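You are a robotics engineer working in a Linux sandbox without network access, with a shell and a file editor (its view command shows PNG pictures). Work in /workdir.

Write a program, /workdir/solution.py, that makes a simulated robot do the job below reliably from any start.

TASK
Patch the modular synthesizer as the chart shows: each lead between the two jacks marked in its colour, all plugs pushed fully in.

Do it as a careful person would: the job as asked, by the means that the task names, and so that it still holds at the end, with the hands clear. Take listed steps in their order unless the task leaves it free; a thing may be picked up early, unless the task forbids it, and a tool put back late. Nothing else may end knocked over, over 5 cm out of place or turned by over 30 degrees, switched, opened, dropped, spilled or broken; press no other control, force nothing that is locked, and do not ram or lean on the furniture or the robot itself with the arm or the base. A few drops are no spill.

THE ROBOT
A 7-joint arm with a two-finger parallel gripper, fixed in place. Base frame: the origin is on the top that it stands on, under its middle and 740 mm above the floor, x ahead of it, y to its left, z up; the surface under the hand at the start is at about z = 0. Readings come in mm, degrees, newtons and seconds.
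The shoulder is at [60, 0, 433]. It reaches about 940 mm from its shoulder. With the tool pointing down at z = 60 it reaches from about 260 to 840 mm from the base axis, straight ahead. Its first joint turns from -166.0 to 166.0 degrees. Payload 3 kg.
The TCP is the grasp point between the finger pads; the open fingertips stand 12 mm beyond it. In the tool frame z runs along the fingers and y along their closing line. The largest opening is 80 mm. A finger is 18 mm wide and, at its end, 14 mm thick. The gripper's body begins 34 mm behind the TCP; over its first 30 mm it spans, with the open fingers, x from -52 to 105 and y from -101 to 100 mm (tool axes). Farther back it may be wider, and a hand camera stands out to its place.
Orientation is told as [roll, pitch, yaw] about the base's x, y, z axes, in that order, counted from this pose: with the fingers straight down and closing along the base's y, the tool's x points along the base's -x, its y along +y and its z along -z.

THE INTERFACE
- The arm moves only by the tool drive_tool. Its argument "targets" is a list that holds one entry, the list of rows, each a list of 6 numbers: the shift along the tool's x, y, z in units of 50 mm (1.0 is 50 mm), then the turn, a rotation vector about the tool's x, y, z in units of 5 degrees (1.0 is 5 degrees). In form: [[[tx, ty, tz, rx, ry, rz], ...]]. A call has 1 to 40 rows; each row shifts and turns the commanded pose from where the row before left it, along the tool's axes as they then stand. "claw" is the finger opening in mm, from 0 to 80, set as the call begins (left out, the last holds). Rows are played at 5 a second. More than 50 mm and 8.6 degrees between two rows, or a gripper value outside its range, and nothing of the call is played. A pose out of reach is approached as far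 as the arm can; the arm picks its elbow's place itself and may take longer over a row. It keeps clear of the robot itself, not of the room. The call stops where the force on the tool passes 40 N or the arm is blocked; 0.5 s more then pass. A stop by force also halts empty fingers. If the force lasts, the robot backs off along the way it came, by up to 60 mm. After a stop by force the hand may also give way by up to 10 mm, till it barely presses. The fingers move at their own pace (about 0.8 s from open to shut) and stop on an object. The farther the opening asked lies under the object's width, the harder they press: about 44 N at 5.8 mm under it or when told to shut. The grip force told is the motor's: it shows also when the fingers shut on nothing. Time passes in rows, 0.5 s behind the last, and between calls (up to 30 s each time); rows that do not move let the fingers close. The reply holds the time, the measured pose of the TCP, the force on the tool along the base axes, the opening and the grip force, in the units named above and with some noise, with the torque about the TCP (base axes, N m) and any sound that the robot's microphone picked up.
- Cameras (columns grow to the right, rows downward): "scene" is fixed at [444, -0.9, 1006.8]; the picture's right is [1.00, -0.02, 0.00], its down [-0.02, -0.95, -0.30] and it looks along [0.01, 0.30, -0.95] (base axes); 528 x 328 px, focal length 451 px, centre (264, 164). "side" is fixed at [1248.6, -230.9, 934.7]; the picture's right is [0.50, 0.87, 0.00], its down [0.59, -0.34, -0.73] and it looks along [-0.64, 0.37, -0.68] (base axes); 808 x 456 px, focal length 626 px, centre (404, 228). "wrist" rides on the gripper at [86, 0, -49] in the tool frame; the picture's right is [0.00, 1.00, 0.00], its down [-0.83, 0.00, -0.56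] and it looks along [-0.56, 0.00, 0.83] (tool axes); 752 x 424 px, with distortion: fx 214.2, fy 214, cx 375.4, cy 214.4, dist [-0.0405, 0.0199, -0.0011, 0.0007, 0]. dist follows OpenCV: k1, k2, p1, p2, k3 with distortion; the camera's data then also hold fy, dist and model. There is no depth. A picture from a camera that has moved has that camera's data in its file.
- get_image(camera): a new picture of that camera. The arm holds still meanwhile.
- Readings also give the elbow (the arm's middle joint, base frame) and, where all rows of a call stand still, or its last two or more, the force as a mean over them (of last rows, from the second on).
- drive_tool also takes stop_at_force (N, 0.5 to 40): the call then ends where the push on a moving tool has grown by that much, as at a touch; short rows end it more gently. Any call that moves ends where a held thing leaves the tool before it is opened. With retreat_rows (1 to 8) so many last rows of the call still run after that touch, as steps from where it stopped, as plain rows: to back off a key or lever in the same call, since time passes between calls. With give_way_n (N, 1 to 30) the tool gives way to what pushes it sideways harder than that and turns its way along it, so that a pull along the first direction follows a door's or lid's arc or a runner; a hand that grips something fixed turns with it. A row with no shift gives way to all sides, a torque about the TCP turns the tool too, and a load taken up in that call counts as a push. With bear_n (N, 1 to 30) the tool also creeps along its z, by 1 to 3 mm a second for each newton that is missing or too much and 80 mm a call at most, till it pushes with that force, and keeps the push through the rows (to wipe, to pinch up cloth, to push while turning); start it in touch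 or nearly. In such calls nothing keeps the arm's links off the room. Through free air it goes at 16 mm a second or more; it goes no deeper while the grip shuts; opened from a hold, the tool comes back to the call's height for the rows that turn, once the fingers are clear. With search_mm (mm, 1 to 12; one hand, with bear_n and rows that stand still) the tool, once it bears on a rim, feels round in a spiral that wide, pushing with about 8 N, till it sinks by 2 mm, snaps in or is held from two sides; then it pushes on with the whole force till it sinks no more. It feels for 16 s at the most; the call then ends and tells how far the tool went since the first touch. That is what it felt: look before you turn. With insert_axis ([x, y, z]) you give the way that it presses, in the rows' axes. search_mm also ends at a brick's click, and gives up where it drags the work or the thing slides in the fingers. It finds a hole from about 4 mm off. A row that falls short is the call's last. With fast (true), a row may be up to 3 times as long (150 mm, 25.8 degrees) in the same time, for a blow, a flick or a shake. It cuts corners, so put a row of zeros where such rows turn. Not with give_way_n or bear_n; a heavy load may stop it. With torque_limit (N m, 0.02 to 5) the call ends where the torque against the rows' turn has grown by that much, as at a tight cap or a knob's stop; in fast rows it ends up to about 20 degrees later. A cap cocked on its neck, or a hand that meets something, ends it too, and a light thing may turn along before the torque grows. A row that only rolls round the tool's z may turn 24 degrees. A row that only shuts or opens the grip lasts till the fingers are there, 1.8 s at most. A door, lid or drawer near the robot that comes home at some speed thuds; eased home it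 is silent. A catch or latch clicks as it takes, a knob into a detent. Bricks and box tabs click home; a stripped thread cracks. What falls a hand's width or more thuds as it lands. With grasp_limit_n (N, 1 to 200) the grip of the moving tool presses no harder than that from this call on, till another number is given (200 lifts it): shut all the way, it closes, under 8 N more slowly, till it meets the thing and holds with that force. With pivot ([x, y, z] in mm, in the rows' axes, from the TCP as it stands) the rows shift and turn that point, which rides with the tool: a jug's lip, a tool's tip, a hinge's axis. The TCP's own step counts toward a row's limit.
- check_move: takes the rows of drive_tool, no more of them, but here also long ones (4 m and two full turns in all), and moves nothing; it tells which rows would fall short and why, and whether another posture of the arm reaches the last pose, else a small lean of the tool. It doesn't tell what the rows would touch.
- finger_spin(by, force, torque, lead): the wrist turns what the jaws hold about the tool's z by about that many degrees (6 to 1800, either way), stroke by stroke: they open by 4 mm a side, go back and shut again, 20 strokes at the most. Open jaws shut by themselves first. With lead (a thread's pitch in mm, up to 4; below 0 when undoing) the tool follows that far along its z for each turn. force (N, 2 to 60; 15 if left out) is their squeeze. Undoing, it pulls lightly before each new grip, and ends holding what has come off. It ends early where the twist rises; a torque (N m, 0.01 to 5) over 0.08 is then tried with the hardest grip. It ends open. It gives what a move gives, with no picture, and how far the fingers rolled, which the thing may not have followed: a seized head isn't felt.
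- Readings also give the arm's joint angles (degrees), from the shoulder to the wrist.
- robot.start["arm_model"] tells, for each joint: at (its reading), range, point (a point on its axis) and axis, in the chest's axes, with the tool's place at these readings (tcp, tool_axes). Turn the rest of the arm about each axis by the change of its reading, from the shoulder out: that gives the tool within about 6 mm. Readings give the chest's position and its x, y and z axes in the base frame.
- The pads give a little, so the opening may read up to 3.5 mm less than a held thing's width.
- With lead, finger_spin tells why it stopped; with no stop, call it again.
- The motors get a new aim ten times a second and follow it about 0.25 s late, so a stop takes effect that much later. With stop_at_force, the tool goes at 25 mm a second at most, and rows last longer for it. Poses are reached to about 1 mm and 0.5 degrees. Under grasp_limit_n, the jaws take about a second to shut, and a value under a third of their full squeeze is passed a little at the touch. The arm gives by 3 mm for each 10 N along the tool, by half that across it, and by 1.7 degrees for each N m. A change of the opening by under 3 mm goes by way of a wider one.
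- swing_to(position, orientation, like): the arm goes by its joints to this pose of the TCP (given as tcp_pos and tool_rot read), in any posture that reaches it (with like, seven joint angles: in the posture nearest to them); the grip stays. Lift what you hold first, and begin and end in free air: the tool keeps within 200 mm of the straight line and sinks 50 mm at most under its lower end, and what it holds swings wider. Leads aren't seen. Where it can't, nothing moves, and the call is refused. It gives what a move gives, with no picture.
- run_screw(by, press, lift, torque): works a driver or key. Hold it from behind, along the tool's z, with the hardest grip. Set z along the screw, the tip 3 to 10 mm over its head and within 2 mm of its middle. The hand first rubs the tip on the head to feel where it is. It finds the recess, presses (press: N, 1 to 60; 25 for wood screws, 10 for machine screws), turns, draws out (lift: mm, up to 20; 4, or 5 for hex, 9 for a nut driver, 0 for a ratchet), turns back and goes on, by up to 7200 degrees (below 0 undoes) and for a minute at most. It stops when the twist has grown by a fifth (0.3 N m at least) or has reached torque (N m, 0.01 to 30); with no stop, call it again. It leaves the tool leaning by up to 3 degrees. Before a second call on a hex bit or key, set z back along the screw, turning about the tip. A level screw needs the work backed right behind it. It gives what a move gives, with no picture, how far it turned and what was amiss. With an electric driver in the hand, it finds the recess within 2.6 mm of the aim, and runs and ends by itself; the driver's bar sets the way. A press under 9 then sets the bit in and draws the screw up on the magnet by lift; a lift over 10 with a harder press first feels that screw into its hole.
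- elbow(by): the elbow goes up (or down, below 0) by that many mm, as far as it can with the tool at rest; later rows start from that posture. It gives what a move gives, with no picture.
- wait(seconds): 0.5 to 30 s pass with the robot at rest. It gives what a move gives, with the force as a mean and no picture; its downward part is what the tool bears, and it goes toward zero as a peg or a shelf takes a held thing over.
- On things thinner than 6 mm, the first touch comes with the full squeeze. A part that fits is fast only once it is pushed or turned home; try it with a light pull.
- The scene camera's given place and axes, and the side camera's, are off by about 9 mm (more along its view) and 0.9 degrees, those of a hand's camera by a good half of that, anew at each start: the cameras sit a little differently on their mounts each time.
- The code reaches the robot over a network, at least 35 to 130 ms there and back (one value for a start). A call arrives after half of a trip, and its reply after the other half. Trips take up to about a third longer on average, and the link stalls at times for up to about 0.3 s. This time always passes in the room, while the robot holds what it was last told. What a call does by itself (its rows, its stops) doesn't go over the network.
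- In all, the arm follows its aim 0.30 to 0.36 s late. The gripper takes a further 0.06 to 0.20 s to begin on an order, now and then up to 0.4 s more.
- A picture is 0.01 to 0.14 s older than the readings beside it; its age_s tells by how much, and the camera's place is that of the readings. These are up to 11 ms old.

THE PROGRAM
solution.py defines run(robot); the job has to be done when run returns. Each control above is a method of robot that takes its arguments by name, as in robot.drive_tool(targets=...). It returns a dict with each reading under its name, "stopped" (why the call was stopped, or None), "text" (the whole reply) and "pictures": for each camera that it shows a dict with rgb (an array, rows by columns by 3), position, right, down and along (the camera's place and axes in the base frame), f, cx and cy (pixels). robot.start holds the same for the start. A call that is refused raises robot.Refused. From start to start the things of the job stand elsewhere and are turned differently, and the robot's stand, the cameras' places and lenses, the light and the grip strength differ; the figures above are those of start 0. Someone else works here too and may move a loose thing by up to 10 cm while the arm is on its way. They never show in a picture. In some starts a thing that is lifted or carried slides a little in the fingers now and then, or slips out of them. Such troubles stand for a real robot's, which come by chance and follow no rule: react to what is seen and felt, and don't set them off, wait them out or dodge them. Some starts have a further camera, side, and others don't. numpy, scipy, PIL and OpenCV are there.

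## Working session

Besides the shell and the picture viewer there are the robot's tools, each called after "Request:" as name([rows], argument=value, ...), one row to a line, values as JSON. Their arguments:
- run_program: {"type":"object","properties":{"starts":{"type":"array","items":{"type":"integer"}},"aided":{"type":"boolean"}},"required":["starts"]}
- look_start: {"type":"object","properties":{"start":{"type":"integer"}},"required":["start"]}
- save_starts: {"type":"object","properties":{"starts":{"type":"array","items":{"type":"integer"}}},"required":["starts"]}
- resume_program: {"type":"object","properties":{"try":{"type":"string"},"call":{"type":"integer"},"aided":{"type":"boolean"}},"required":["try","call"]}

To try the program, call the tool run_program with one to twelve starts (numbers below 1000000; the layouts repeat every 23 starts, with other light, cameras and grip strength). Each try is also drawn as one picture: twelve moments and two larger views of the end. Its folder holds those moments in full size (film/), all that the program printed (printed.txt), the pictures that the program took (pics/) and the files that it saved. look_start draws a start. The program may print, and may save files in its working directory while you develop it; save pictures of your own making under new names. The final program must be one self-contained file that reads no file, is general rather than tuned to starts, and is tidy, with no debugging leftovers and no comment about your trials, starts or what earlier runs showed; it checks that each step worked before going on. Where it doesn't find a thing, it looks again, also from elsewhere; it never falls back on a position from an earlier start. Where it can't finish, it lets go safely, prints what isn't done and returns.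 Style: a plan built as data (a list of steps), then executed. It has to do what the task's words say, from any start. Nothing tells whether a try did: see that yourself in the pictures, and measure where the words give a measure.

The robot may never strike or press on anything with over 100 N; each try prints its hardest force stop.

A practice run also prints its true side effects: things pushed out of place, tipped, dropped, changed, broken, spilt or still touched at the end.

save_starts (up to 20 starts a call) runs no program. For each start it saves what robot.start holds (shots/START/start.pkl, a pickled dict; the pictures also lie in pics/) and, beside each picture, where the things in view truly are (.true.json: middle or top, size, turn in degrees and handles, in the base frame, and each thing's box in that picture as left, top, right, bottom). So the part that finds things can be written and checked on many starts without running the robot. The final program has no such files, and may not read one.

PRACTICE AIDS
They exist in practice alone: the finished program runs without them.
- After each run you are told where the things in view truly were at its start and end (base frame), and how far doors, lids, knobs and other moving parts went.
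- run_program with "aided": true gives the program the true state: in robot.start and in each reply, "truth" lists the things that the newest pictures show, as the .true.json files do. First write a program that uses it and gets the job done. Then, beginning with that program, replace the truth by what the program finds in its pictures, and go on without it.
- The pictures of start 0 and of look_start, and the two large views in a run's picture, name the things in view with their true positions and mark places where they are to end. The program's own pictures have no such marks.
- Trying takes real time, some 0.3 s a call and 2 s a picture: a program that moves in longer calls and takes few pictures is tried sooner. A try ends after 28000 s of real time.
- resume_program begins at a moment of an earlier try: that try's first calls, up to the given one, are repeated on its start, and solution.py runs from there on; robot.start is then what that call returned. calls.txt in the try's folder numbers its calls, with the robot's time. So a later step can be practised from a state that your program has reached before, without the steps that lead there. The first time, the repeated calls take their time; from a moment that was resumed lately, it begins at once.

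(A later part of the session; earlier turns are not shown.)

```bash
cd /workdir; cut -c1-200 runs/016_start0/log.txt
```

```text
sweep 25 Frame(x=np.float64(434.1839834640553), y=np.float64(347.0470975994335), yaw=np.float64(-2.523369863831837)) 65.0
chart Frame(x=np.float64(378.0660365614581), y=np.float64(586.6410162397297), yaw=np.float64(-0.643860630050797)) 52.0
calibrate Frame(x=np.float64(440.55318908939364), y=np.float64(350.34247821465294), yaw=np.float64(-2.842475964944388)) [ 4.6  3.2  0.9 -0.4 -0.6  0.5 -0.3  0.1  0.2] 58.25
marks Frame(x=np.float64(376.3907120611615), y=np.float64(598.3990196020238), yaw=np.float64(-1.3455225327124465)) [0.9100000262260437, 0.7799999713897705, 0.9700000286102295, 0.9599999785423279, 0.91
  synth moved 1.2 agree 130
  synth moved 1.9 agree 65
yellow jacks [0, 2] [([-91.0, -289.0, 5.0], -2, 0), ([-131.0, -288.0, 5.0], -1, 0)] t=46
  leaning [True, True] reach [244.6 253.9]
    [close] est-true [ 0.1 -1.1  0.2] tilt est 92.6 true 90
  taken at [0.6 0.3 0.2] z 15.3 width 7.9
  in hand: match 0.95 tip moved [-1.3  0.7]
    [held] est-true [-0.2  0.4 -0. ] tilt est 33.2 true 33
  synth moved 1.6 agree 50
  side 0 clear 4.5
  TROUBLE the arm fell short of a pose [-37.8, 68.0, 48.4, 163.1, -6.4, -32.7, -93.6] t=69
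  synth moved 1.4 agree 66
yellow jacks [0, 2] [([-81.0, -289.0, 5.0], -22, 0), ([-80.0, -97.0, 4.0], 160, -1)] t=81
  leaning [True, True] reach [ 66.6 244.7]
  grasp plug [350.4 242.3   4.5] skew 0 tilt 35 flip 0
  taken at [-0.1 -0.  -0.1] z 15.2 width 7.9
  move plug to [ -48.7 -229.2    0. ] cost 39
  synth moved 0.7 agree 77
yellow jacks [0, 2] [([-39.0, -226.0, 5.0], 138, 0), ([-148.0, -308.0, 5.0], -70, -1)] t=118
  leaning [True, False] reach [198.  278.8]
  grasp plug [380.2 115.4   5. ] skew 0 tilt 0 flip 0
  taken at [0.2 0.2 0.1] z 12.4 width 8.1
  move plug to [ -48.7 -229.2    0. ] cost 39
  synth moved 0.9 agree 55
yellow jacks [0, 2] [([-36.0, -229.0, 6.0], 108, -1), ([-161.0, -310.0, 5.0], -74, -1)] t=157
  leaning [True, False] reach [202.3 285. ]
  grasp plug [379.1 118.7   5.9] skew 0 tilt 0 flip 0
  taken at [ 0.4 -0.8  0.1] z 12.4 width 8.6
  move plug to [ -48.7 -229.2    0. ] cost 39
  synth moved 1.0 agree 50
yellow jacks [0, 2] [([-36.0, -225.0, 6.0], 86, -1), ([-171.0, -311.0, 5.0], -64, -1)] t=189
  leaning [True, True] reach [199.1 290.7]
    [close] est-true [-1.  -0.2  0.2] tilt est 91.3 true 90
  taken at [ 0.3  0.5 -0.3] z 15.1 width 7.7
  in hand: match 0.82 tip moved [-2.6 -2.5]
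    [held] est-true [-0.6  0.2  1.6] tilt est 32.4 true 31
  synth moved 1.7 agree 48
  side 0 clear 3.7
  TROUBLE the arm fell short of a pose [-36.4, 67.3, 49.1, 162.6, -3.8, -32.8, -93.4] t=213
  synth moved 1.9 agree 43
yellow jacks [0, 2] [([-53.0, -172.0, 6.0], 97, -2), ([-107.0, -32.0, 58.0], 129, 1)] t=224
  grasp plug [365.6 178.8   6.1] skew 0 tilt 35 flip 0
  track [[-55.0, -219.0], [105.0, -216.0], [5.0, -341.0]] cost 22
  taken at [-0.2 -0.1  0.2] z 15.5 width 8.7
  pull at [-32.9 -91.9   0. ] from z 102.27731908883808 364.17207398606945 35.00036901898045
  synth moved 0.3 agree 79
yellow jacks [0, 2] [([24.0, -329.0, 4.0], 158, -11), ([68.0, -202.0, 5.0], 126, 0)] t=290
  leaning [True, True] reach [246.  292.9]
    [close] est-true [-0.3  0.3  0. ] tilt est 82.5 true 83
  taken at [ 0.1  0.7 -0.1] z 17.9 width 8.0
  in hand: match 0.77 tip moved [0.3 1.1]
    [held] est-true [-0.6  0.3 -0.4] tilt est 31.1 true 32
  synth moved 2.2 agree 42
  side 12 clear 6.3
  in hand: match 0.87 tip moved [-0.2 -0.6]
    [held] est-true [-0.3 -0.4 -0.4] tilt est 0.8 true 2
  peck 0.0 0.0 [ 0.3  0.6 -0.4] depth 8.1
  push rock 0 depth 15.0 snap [3.4 1.  0.3]
  SEATED? gap 0.3 match 0.90
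    [in] est-true [-0.9 -0.7  0. ] tilt est 0.0 true 0
  synth moved 2.7 agree 110
yellow jacks [2] [([19.0, -154.0, 7.0], 123, 3)] t=342
  grasp plug [440.6 188.3   6. ] skew 0 tilt 35 flip 0
  taken at [-0.3 -0.   0. ] z 15.3 width 8.7
  move plug to [ -49.3 -230.2    0. ] cost 37
  synth moved 1.0 agree 86
blue jacks [1, 4] [([330.0, -243.0, 5.0], -11, 1), ([291.0, -236.0, 4.0], -10, -2)] t=376
  leaning [True, False] reach [462.2 332.8]
  grasp plug [724.1 115.6   4.9] skew 0 tilt 0 flip 0
  track [[38.0, -235.0], [168.0, -353.0], [262.0, -205.0]] cost 28
  taken at [-0.9 -0.7  0.1] z 12.4 width 8.2
  synth moved 0.6 agree 115
blue jacks [1, 4] [([42.0, -296.0, 6.0], -115, -4), ([259.0, -193.0, 6.0], -170, -10)] t=423
  leaning [True, True] reach [376.1 251.2]
    [close] est-true [-0.2  0.2  0.2] tilt est 81.8 true 82
  taken at [-0.1  0.4 -0. ] z 18.2 width 8.5
  in hand: match 0.81 tip moved [0.2 1.4]
    [held] est-true [-0.2 -0.5 -0.1] tilt est 31.2 true 32
  synth moved 1.1 agree 52
  side 0 clear 7.0
  in hand: match 0.72 tip moved [-0.1 -0.1]
    [held] est-true [-0.  -0.3 -0.3] tilt est 1.5 true 1
  peck 0.0 0.0 [-0.4 -0.3 -0. ] depth 8.5
  push rock 0 depth 15.1 snap [1.2 1.2 1.8]
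  SEATED? gap 0.4 match 0.91
    [in] est-true [-0.3 -0.6  0. ] tilt est 0.0 true 1
  synth moved 1.3 agree 95
blue jacks [1] [([62.0, -309.0, 3.0], -16, -6)] t=475
    [close] est-true [ 0.2 -0.2 -0.2] tilt est 83.0 true 83
  taken at [-0.4 -0.5 -0.2] z 17.4 width 8.0
  in hand: match 0.86 tip moved [-1.  0.]
    [held] est-true [-0.7  0.1  0.4] tilt est 30.5 true 30
  synth moved 1.7 agree 46
  side 0 clear 5.5
  in hand: match 0.64 tip moved [0.7 0.4]
    [held] est-true [-0.7  0.1 -0. ] tilt est 0.3 true 0
  TROUBLE the plug has shifted in the fingers [-21.9, 56.8, 34.8, 154.8, -33.5, -32.3, -59.2] t=499
  synth moved 1.7 agree 104
blue jacks [1] [([-64.0, -122.0, 6.0], -36, 4)] t=511
  grasp plug [380.8 242.4   4.6] skew 20 tilt 35 flip 180
  taken at [ 0.4  0.4 -0.2] z 15.1 width 8.5
  move plug to [  25.4 -214.2    0. ] cost 47
  synth moved 1.1 agree 117
blue jacks [1] [([28.0, -234.0, 7.0], 30, 6)] t=554
    [close] est-true [-0.1  0.1  0.7] tilt est 99.5 true 96
  taken at [ 0.6  0.  -0.3] z 15.0 width 8.2
  in hand: match 0.84 tip moved [0.3 0.3]
    [held] est-true [-0.8 -0.4  0.6] tilt est 39.1 true 36
  synth moved 2.1 agree 45
  side 0 clear 4.2
  in hand: match 0.65 tip moved [-0.8  0.5]
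    [held] est-true [-0.5 -0.3  0.7] tilt est 0.8 true 3
  TROUBLE the plug has shifted in the fingers [-30.8, 67.2, 35.0, 152.4, -43.6, -31.9, -62.6] t=579
  synth moved 1.7 agree 103
  full survey
  synth moved 1.2 agree 119
blue jacks [1] [([-122.0, -72.0, 62.0], -66, 7)] t=606
  TROUBLE the loose plug cannot be taken [11.8, 13.6, 9.2, 127.6, -2.0, 63.7, 2.0] t=606
  synth moved 1.0 agree 95
  full survey
  synth moved 0.2 agree 138
blue jacks [1] [([-122.0, -72.0, 62.0], -66, 7)] t=630
  TROUBLE the loose plug cannot be taken [9.1, 13.9, 11.7, 127.0, -2.9, 64.4, 2.1] t=630
  synth moved 0.9 agree 107
  full survey
  synth moved 0.3 agree 133
blue jacks [1] [([-122.0, -72.0, 62.0], -65, 9)] t=655
  TROUBLE the loose plug cannot be taken [7.6, 14.4, 13.4, 126.4, -3.4, 64.6, 2.7] t=655
  synth moved 2.9 agree 84
red jacks [3, 6] [([-302.0, -86.0, 5.0], -12, 0), ([-341.0, -78.0, 5.0], -13, -1)] t=667
  leaning [True, True] reach [287.5 430.1]
  grasp plug [100.  302.6   5.1] skew 0 tilt 0 flip 180
  track [[238.0, -224.0], [120.0, -355.0], [12.0, -216.0]] cost 28
  taken at [0.4 0.3 0. ] z 12.3 width 8.6
  synth moved 2.4 agree 106
red jacks [3, 6] [([221.0, -299.0, 5.0], 114, -1), ([5.0, -202.0, 5.0], -179, -1)] t=720
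  leaning [True, False] reach [347.7 176.5]
  grasp plug [633.7  36.1   5.1] skew 0 tilt 0 flip 180
  taken at [-0.6 -0.   0.1] z 12.4 width 8.2
  move plug to [  25.7 -215.3    0. ] cost 40
  synth moved 0.9 agree 93
red jacks [3, 6] [([53.0, -180.0, 10.0], 90, 6), ([-23.0, -185.0, 10.0], -149, 5)] t=750
  leaning [True, True] reach [151.  177.8]
    [close] est-true [-2.1  4.1  0.8] tilt est 90.8 true 90
  taken at [-0.   0.1 -1.1] z 15.0 width 8.0
  in hand: match 0.89 tip moved [-3.8  1. ]
    [held] est-true [-1.  -1.2 -0.2] tilt est 31.3 true 31
  synth moved 2.0 agree 48
  side 0 clear 1.7
  in hand: match 0.55 tip moved [-0.3 -0.7]
    [held] est-true [ 0.1 -0.7  0.2] tilt est 0.3 true 0
  TROUBLE the plug has shifted in the fingers [-109.1, -37.6, 142.7, 140.4, 119.4, 59.2, -156.0] t=778
  synth moved 1.4 agree 96
red jacks [3, 6] [([-2.0, -179.0, 4.0], -21, -3), ([-40.0, -31.0, 58.0], -49, 2)] t=789
  leaning [False, False] reach [133.8 128. ]
  grasp plug [436.3 184.9   4.6] skew 0 tilt 0 flip 0
  track [[238.0, -224.0], [120.0, -355.0], [12.0, -216.0]] cost 28
  taken at [ 0.6 -1.1  0.2] z 12.5 width 8.3
  pull at [114.4 -91.2   0. ] from z 142.0220053372012 246.7 -0.09999999999999999
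  synth moved 1.1 agree 107
red jacks [3, 6] [([11.0, -201.0, 3.0], -176, -6), ([214.0, -310.0, 5.0], 139, -14)] t=855
  leaning [True, False] reach [351.  173.5]
  grasp plug [630.5  20.7   8.5] skew 0 tilt 0 flip 180
  taken at [-0.2  0.7  0. ] z 12.3 width 8.6
  move plug to [  25.5 -215.2    0. ] cost 41
  synth moved 0.9 agree 101
red jacks [3, 6] [([1.0, -150.0, 6.0], 159, 0), ([39.0, -229.0, 7.0], 50, 2)] t=886
  leaning [False, True] reach [191.2 135. ]
  grasp plug [429.1 187.7   5.5] skew 0 tilt 0 flip 180
  taken at [0.3 0.5 0.1] z 12.4 width 8.1
  move plug to [  25.5 -215.2    0. ] cost 41
  synth moved 0.5 agree 107
red jacks [3, 6] [([26.0, -230.0, 7.0], -16, 1), ([24.0, -214.0, 7.0], -13, 0)] t=919
  leaning [False, False] reach [189.  179.1]
  grasp cord [433.3 246.    0. ] skew -20 tilt 35 flip 0
  track [[25.0, -313.0], [188.0, -379.0], [225.0, -207.0]] cost 30
  taken at [ 0.4 -0.2  0.1] z 15.4 width 1.5
  pull at [-26.9 -90.3   0. ] from z 62.780021175219034 105.02943307568088 35.0006560372706
  synth moved 0.3 agree 91
red jacks [3, 6] [([134.0, -378.0, 6.0], -81, 0), ([278.0, -338.0, 4.0], 42, -3)] t=982
  leaning [True, True] reach [415.2 335.7]
  grasp plug [571.9 -32.1   6.1] skew 0 tilt 0 flip 0
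  taken at [-0.5 -0.5  0.2] z 12.5 width 8.2
  move plug to [  25.5 -215.2    0. ] cost 44
  synth moved 0.6 agree 117
  full survey
  synth moved 1.7 agree 118
green jacks [5, 7] [([73.0, -259.0, 6.0], -35, -2), ([139.0, -260.0, 6.0], -22, -2)] t=1024
  grasp plug [510.5 100.7   6.8] skew 0 tilt 0 flip 0
  track [[50.0, -292.0], [212.0, -359.0], [250.0, -188.0]] cost 20
  taken at [-0.5  1.2  0.2] z 12.5 width 8.3
  pull at [130.8 -91.7   0. ] from z 174.66256038430217 232.00000000000003 -0.29999999999999993
  synth moved 9.4 agree 96
green jacks [5, 7] [([236.0, -143.0, 6.0], -136, -1), ([69.0, -269.0, 6.0], -121, -1)] t=1086
  leaning [True, True] reach [207.4 229.8]
    [close] est-true [-0.6 -0.2  0.7] tilt est 86.6 true 90
  taken at [-0.4  0.1 -1.5] z 15.3 width 8.4
  in hand: match 0.73 tip moved [0.5 0.6]
    [held] est-true [-0.4 -0.5 -0.2] tilt est 30.5 true 34
  synth moved 1.2 agree 48
  side 0 clear 6.0
  in hand: match 0.67 tip moved [-0.1  0. ]
    [held] est-true [-0.3 -0.2 -0.7] tilt est 0.8 true 4
  TROUBLE the plug has shifted in the fingers [-37.0, 64.9, 43.4, 134.9, -53.2, -7.8, -45.0] t=1112
  synth moved 1.1 agree 84
  full survey
  synth moved 1.6 agree 122
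green jacks [5, 7] [([268.0, -136.0, 5.0], 158, -1), ([25.0, -55.0, 58.0], -102, -1)] t=1142
  leaning [False, True] reach [233.7  97.7]
  grasp plug [688.  176.3   4.9] skew 0 tilt 0 flip 0
  track [[264.0, -199.0], [245.0, -358.0], [136.0, -241.0]] cost 7
  taken at [-0.4 -0.   0.1] z 12.4 width 7.9
  synth moved 1.8 agree 74
green jacks [5, 7] [([137.0, -223.0, 5.0], 120, -2), ([220.0, -253.0, 5.0], 113, 0)] t=1190
  leaning [True, True] reach [265.8 177.4]
    [close] est-true [0.1 0.6 0.3] tilt est 93.3 true 90
  taken at [-0.7 -0.2  0.1] z 15.2 width 8.6
  in hand: match 0.70 tip moved [0.4 0.9]
    [held] est-true [-0.8 -0.9  0.1] tilt est 33.4 true 30
  synth moved 1.1 agree 44
  side 0 clear 6.1
  in hand: match 0.35 tip moved [ 1.3 -0.6]
    [held] est-true [ 0.3 -0.2 -1.5] tilt est 1.0 true 3
  TROUBLE the plug has shifted in the fingers [-49.9, 84.9, 55.3, 121.7, -66.9, 12.8, -44.6] t=1220
  synth moved 0.9 agree 69
green jacks [5, 7] [([125.0, 14.0, 55.0], -178, 5), ([133.0, -215.0, 6.0], 94, 2)] t=1234
  leaning [False, True] reach [187.4  60.3]
  grasp plug [537.2 120.8   5.9] skew 0 tilt 0 flip 0
  track [[264.0, -198.0], [246.0, -358.0], [136.0, -242.0]] cost 7
  taken at [-0.1  1.2  0.2] z 12.5 width 8.2
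  pull at [-14.8 -89.1   0. ] from z 192.93783973083146 358.4 1.9412594761544604e-19
  synth moved 1.2 agree 85
green jacks [5, 7] [([277.0, -300.0, 7.0], 80, 0), ([138.0, -223.0, 4.0], 135, -15)] t=1307
  leaning [True, True] reach [339.3 177.3]
    [close] est-true [-0.2 -0.3  0.8] tilt est 92.6 true 90
  taken at [ 0.4  0.2 -0.8] z 14.9 width 8.4
  in hand: match 0.85 tip moved [0.3 1.1]
    [held] est-true [-0.3 -1.2  0.1] tilt est 33.0 true 31
  synth moved 1.1 agree 46
  side 0 clear 4.9
  in hand: match 0.30 tip moved [ 1.4 -0.7]
    [held] est-true [ 0.1 -1.1 -1.8] tilt est 1.0 true 2
  TROUBLE the plug has shifted in the fingers [-39.3, 69.4, 52.2, 128.5, -12.3, 0.2, -84.2] t=1335
  synth moved 0.9 agree 82
green jacks [5, 7] [([158.0, -42.0, 64.0], 88, 11), ([136.0, -218.0, 7.0], 86, 2)] t=1348
  leaning [True, False] reach [105.2 172.4]
  grasp plug [539.6 119.8   6.3] skew 0 tilt 0 flip 0
  track [[264.0, -199.0], [246.0, -358.0], [136.0, -241.0]] cost 7
  taken at [ 0.4 -0.1  0.3] z 12.6 width 8.2
  pull at [ 60.5 -91.5   0. ] from z 152.07396226836468 351.5 -0.0
  synth moved 1.0 agree 69
green jacks [5, 7] [([282.0, -323.0, 7.0], 71, -1), ([142.0, -227.0, 4.0], 131, -14)] t=1420
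  leaning [True, True] reach [360.1 182.1]
    [close] est-true [0.2 0.3 0.7] tilt est 90.0 true 90
  taken at [ 1.1 -0.2 -1.1] z 15.0 width 8.6
  in hand: match 0.84 tip moved [2.  0.9]
    [held] est-true [-0.8 -1.1 -0.3] tilt est 31.0 true 31
  synth moved 0.3 agree 43
  side 0 clear 6.3
  in hand: match 0.31 tip moved [ 1.  -0.9]
    [held] est-true [ 0.3 -0.2 -1.6] tilt est 0.2 true 1
  TROUBLE the plug has shifted in the fingers [-37.6, 67.2, 51.1, 128.2, -14.1, 0.7, -80.7] t=1448
END t=1456 cpu 51
```

```bash
cd /workdir; ls; ls src dev runs; wc -l src/*; cat dev/build.sh; cat src/a_head.py src/b_arm.py
```

```text
__pycache__
data
dev
pics
runs
shots
solution.py
src
start0
v
dev:
base.py
build.sh
cal0.py
col0.py
e1.py
e2.py
e3.py
e4.py
e5.py
e6.py
e7.py
e8.py
e9.py
load.py
mont.py
t1.py
t2.py
t3.py
t4.py
t5.py
vis0.py

runs:
003_start2
004_start2
005_start5
006_start5
007_start5
008_start1
008_start19
008_start4
008_start8
009_start1
009_start8
010_start1
010_start8
011_start5
012_start18
012_start5
013_start18
013_start5
014_start0
014_start1
014_start10
014_start11
014_start2
014_start3
014_start4
014_start6
014_start7
014_start8
014_start9
015_start12
015_start13
015_start14
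015_start15
015_start16
015_start17
015_start19
015_start20
015_start21
015_start22
016_start0

src:
a_head.py
b_arm.py
c_cam.py
d_panel.py
dbg.py
e_plug.py
f_map.py
g_room.py
h_job.py
   62 src/a_head.py
  144 src/b_arm.py
  113 src/c_cam.py
  116 src/d_panel.py
   24 src/dbg.py
   85 src/e_plug.py
  130 src/f_map.py
   86 src/g_room.py
  543 src/h_job.py
 1303 total
#!/bin/bash
cd /workdir
if [ "$1" = final ]; then cat src/[a-z]_*.py | grep -v '#D$' > solution.py; else cat src/[a-z]_*.py src/dbg.py > solution.py; fi
python3 -m py_compile solution.py && wc -l solution.py
"""Patches the modular synthesizer as its chart shows, with the wrist camera and by touch.

Lengths are in mm, angles in degrees, forces in newtons; places are in the base frame.
"""
from dataclasses import dataclass, replace
from functools import cached_property
from itertools import combinations, permutations

import cv2
import numpy as np
from scipy import ndimage
from scipy.optimize import least_squares, minimize
from scipy.sparse.csgraph import dijkstra
from scipy.spatial import cKDTree
from scipy.spatial.transform import Rotation

UP = np.array([0.0, 0.0, 1.0])


class Trouble(Exception):
    """A step did not work out."""


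def toward(heading):
    """Level unit vector with this heading."""
    return np.array([np.cos(np.radians(heading)), np.sin(np.radians(heading)), 0.0])


def heading_of(vector):
    return float(np.degrees(np.arctan2(vector[1], vector[0])))


def wrapped(angle):
    return (angle + 180) % 360 - 180


def length(vector):
    return np.linalg.norm(vector, axis=-1)


def level(point, z=0.0):
    return np.array([point[0], point[1], z], float)


@dataclass(frozen=True)
class Frame:
    """Place of a thing on the table: x runs to its right and y to its back."""
    x: float
    y: float
    yaw: float

    @cached_property
    def axes(self):
        return np.array([toward(self.yaw), toward(self.yaw + 90), UP])

    def to_base(self, points):
        return np.asarray(points, float) @ self.axes + [self.x, self.y, 0]

    def from_base(self, points):
        return (np.asarray(points, float) - [self.x, self.y, 0]) @ self.axes.T


# ---------------------------------------------------------------- the arm

SHOULDER = np.array([60.0, 0.0, 433.0])
WRIST_BACK, WRIST_ASIDE, WRIST_RADIUS = 207.0, 88.0, 70.0
WRIST_NEAR, WRIST_FAR = 240.0, 690.0        # easy distances of the wrist from the shoulder
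CAMERA_IN_TOOL = np.array([86.0, 0.0, -49.0])


def azimuth(point):
    return heading_of(point - SHOULDER)


@dataclass(frozen=True, eq=False)
class Pose:
    """Tool pose: the camera's side faces `heading`, and `tilt` lifts that side."""
    at: np.ndarray
    heading: float
    tilt: float

    @cached_property
    def axes(self):
        ahead = toward(self.heading)
        cos, sin = np.cos(np.radians(self.tilt)), np.sin(np.radians(self.tilt))
        return np.column_stack([cos * ahead + sin * UP, toward(self.heading - 90), sin * ahead - cos * UP])

    @cached_property
    def wrist(self):
        along = self.axes[:, 2]
        flange = self.at - WRIST_BACK * along
        aside = SHOULDER - flange
        aside -= (aside @ along) * along
        return flange + WRIST_ASIDE * aside / length(aside)

    @property
    def stretch(self):
        return length(self.wrist - SHOULDER)

    def shifted(self, by):
        return replace(self, at=self.at + by)

    def to_base(self, point):
        return self.at + self.axes @ point

    def eased(self, near=WRIST_NEAR, far=WRIST_FAR):
        """This pose, moved toward or away from the robot until it is in easy reach."""
        pose, outward = self, toward(azimuth(self.at))
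        for _ in range(40):
            lack = np.clip(pose.stretch, near, far) - pose.stretch
            if abs(lack) < 0.5:
                break
            pose = pose.shifted(lack * outward)
        return pose


def aimed(point, heading, tilt, by=(0.0, 0.0, 0.0)):
    """Pose that puts the tool's point `by` on `point`, the heading counted in the last joint's range."""
    at = point - Pose(point, heading, tilt).axes @ by
    least = azimuth(at) + 45
    return Pose(at, (heading - least) % 360 + least, tilt)


def line(start, end, step=40.0):
    """Poses on the straight way from start to end."""
    turn = np.hypot(end.heading - start.heading, end.tilt - start.tilt)
    count = int(max(length(end.at - start.at) / step, turn / 7)) + 1
    return [Pose(start.at + part * (end.at - start.at), start.heading + part * (end.heading - start.heading),
                 start.tilt + part * (end.tilt - start.tilt)) for part in np.arange(1, count + 1) / count]


def curve(start, end, step=40.0):
    """Poses from start to end that go round the robot and stay in reach."""
    near = min(WRIST_NEAR, start.stretch, end.stretch)
    far = max(WRIST_FAR, start.stretch, end.stretch)
    first, last = (np.array([azimuth(p.at), length(level(p.at - SHOULDER)), p.at[2]]) for p in (start, end))
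    poses = line(start, end, step)
    bent = []
    for index, pose in enumerate(poses, 1):
        angle, radius, z = first + (last - first) * index / len(poses)
        bent.append(replace(pose, at=level(SHOULDER, z) + radius * toward(angle)).eased(near, far))
    return bent


class Arm:
    """Drives the tool through poses and keeps the latest readings."""

    def __init__(self, robot):
        self.robot = robot
        self.sounds = ""
        self.read(robot.start)

    def read(self, reply):
        at = np.array(reply["tcp_pos"], float)
        self.axes = Rotation.from_euler("xyz", reply["tool_rot"], degrees=True).as_matrix() * [-1, 1, -1]
        self.joints = reply["joint angles"]
        rough = azimuth(at) + 180 - self.joints[6]
        heading = rough + wrapped(heading_of(self.axes[:, 1]) + 90 - rough)
        self.pose = Pose(at, heading, heading_of([-self.axes[2, 2], self.axes[2, 0]]))
        self.opening = reply["grip_width"]
        self.clock = reply["clock"]  #D
        self.force = np.array(reply["wrist_force"], float)
        self.stopped = reply.get("stopped")
        self.sounds += str(reply.get("heard", ""))

    def rows(self, poses, shift=48.0, turn=8.3):
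        rows, at, axes = [], self.pose.at, self.axes
        for pose in poses:
            spin = Rotation.from_matrix(axes.T @ pose.axes).as_rotvec(degrees=True)
            count = int(max(length(pose.at - at) / shift, length(spin) / turn)) + 1
            for _ in range(count):
                rows.append(np.r_[(pose.at - at) @ axes / 50, spin / 5] / count)
                axes = axes @ Rotation.from_rotvec(spin / count, degrees=True).as_matrix()
            at = pose.at
        return np.array(rows).tolist()

    def reaches(self, poses):
        """Whether the arm can follow these poses from where it stands."""
        poses = poses[::-(len(poses) // 40 + 1)][::-1]
        try:
            return not self.robot.check_move(targets=[self.rows(poses, 1000, 170)]).get("would fall short")
        except self.robot.Refused:
            return False

    def follow(self, poses, rest=0, **options):
        """Goes through the poses; False if something stopped the tool on the way."""
        rows = self.rows(poses) + [[0.0] * 6] * rest
        for first in range(0, len(rows), 40):
            self.read(self.robot.drive_tool(targets=[rows[first:first + 40]], **options))
            if self.stopped:
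                return False
        if length(self.pose.at - poses[-1].at) > 12:
            raise Trouble("the arm fell short of a pose")
        return True

    def go(self, pose, step=40.0, **options):
        return self.follow(line(self.pose, pose, step), **options)

    def grip(self, opening):
        self.read(self.robot.drive_tool(targets=[[[0.0] * 6] * 5], claw=opening))

    def raise_elbow(self):
        if abs(self.joints[2]) > 20:
            self.read(self.robot.elbow(by=300))
```

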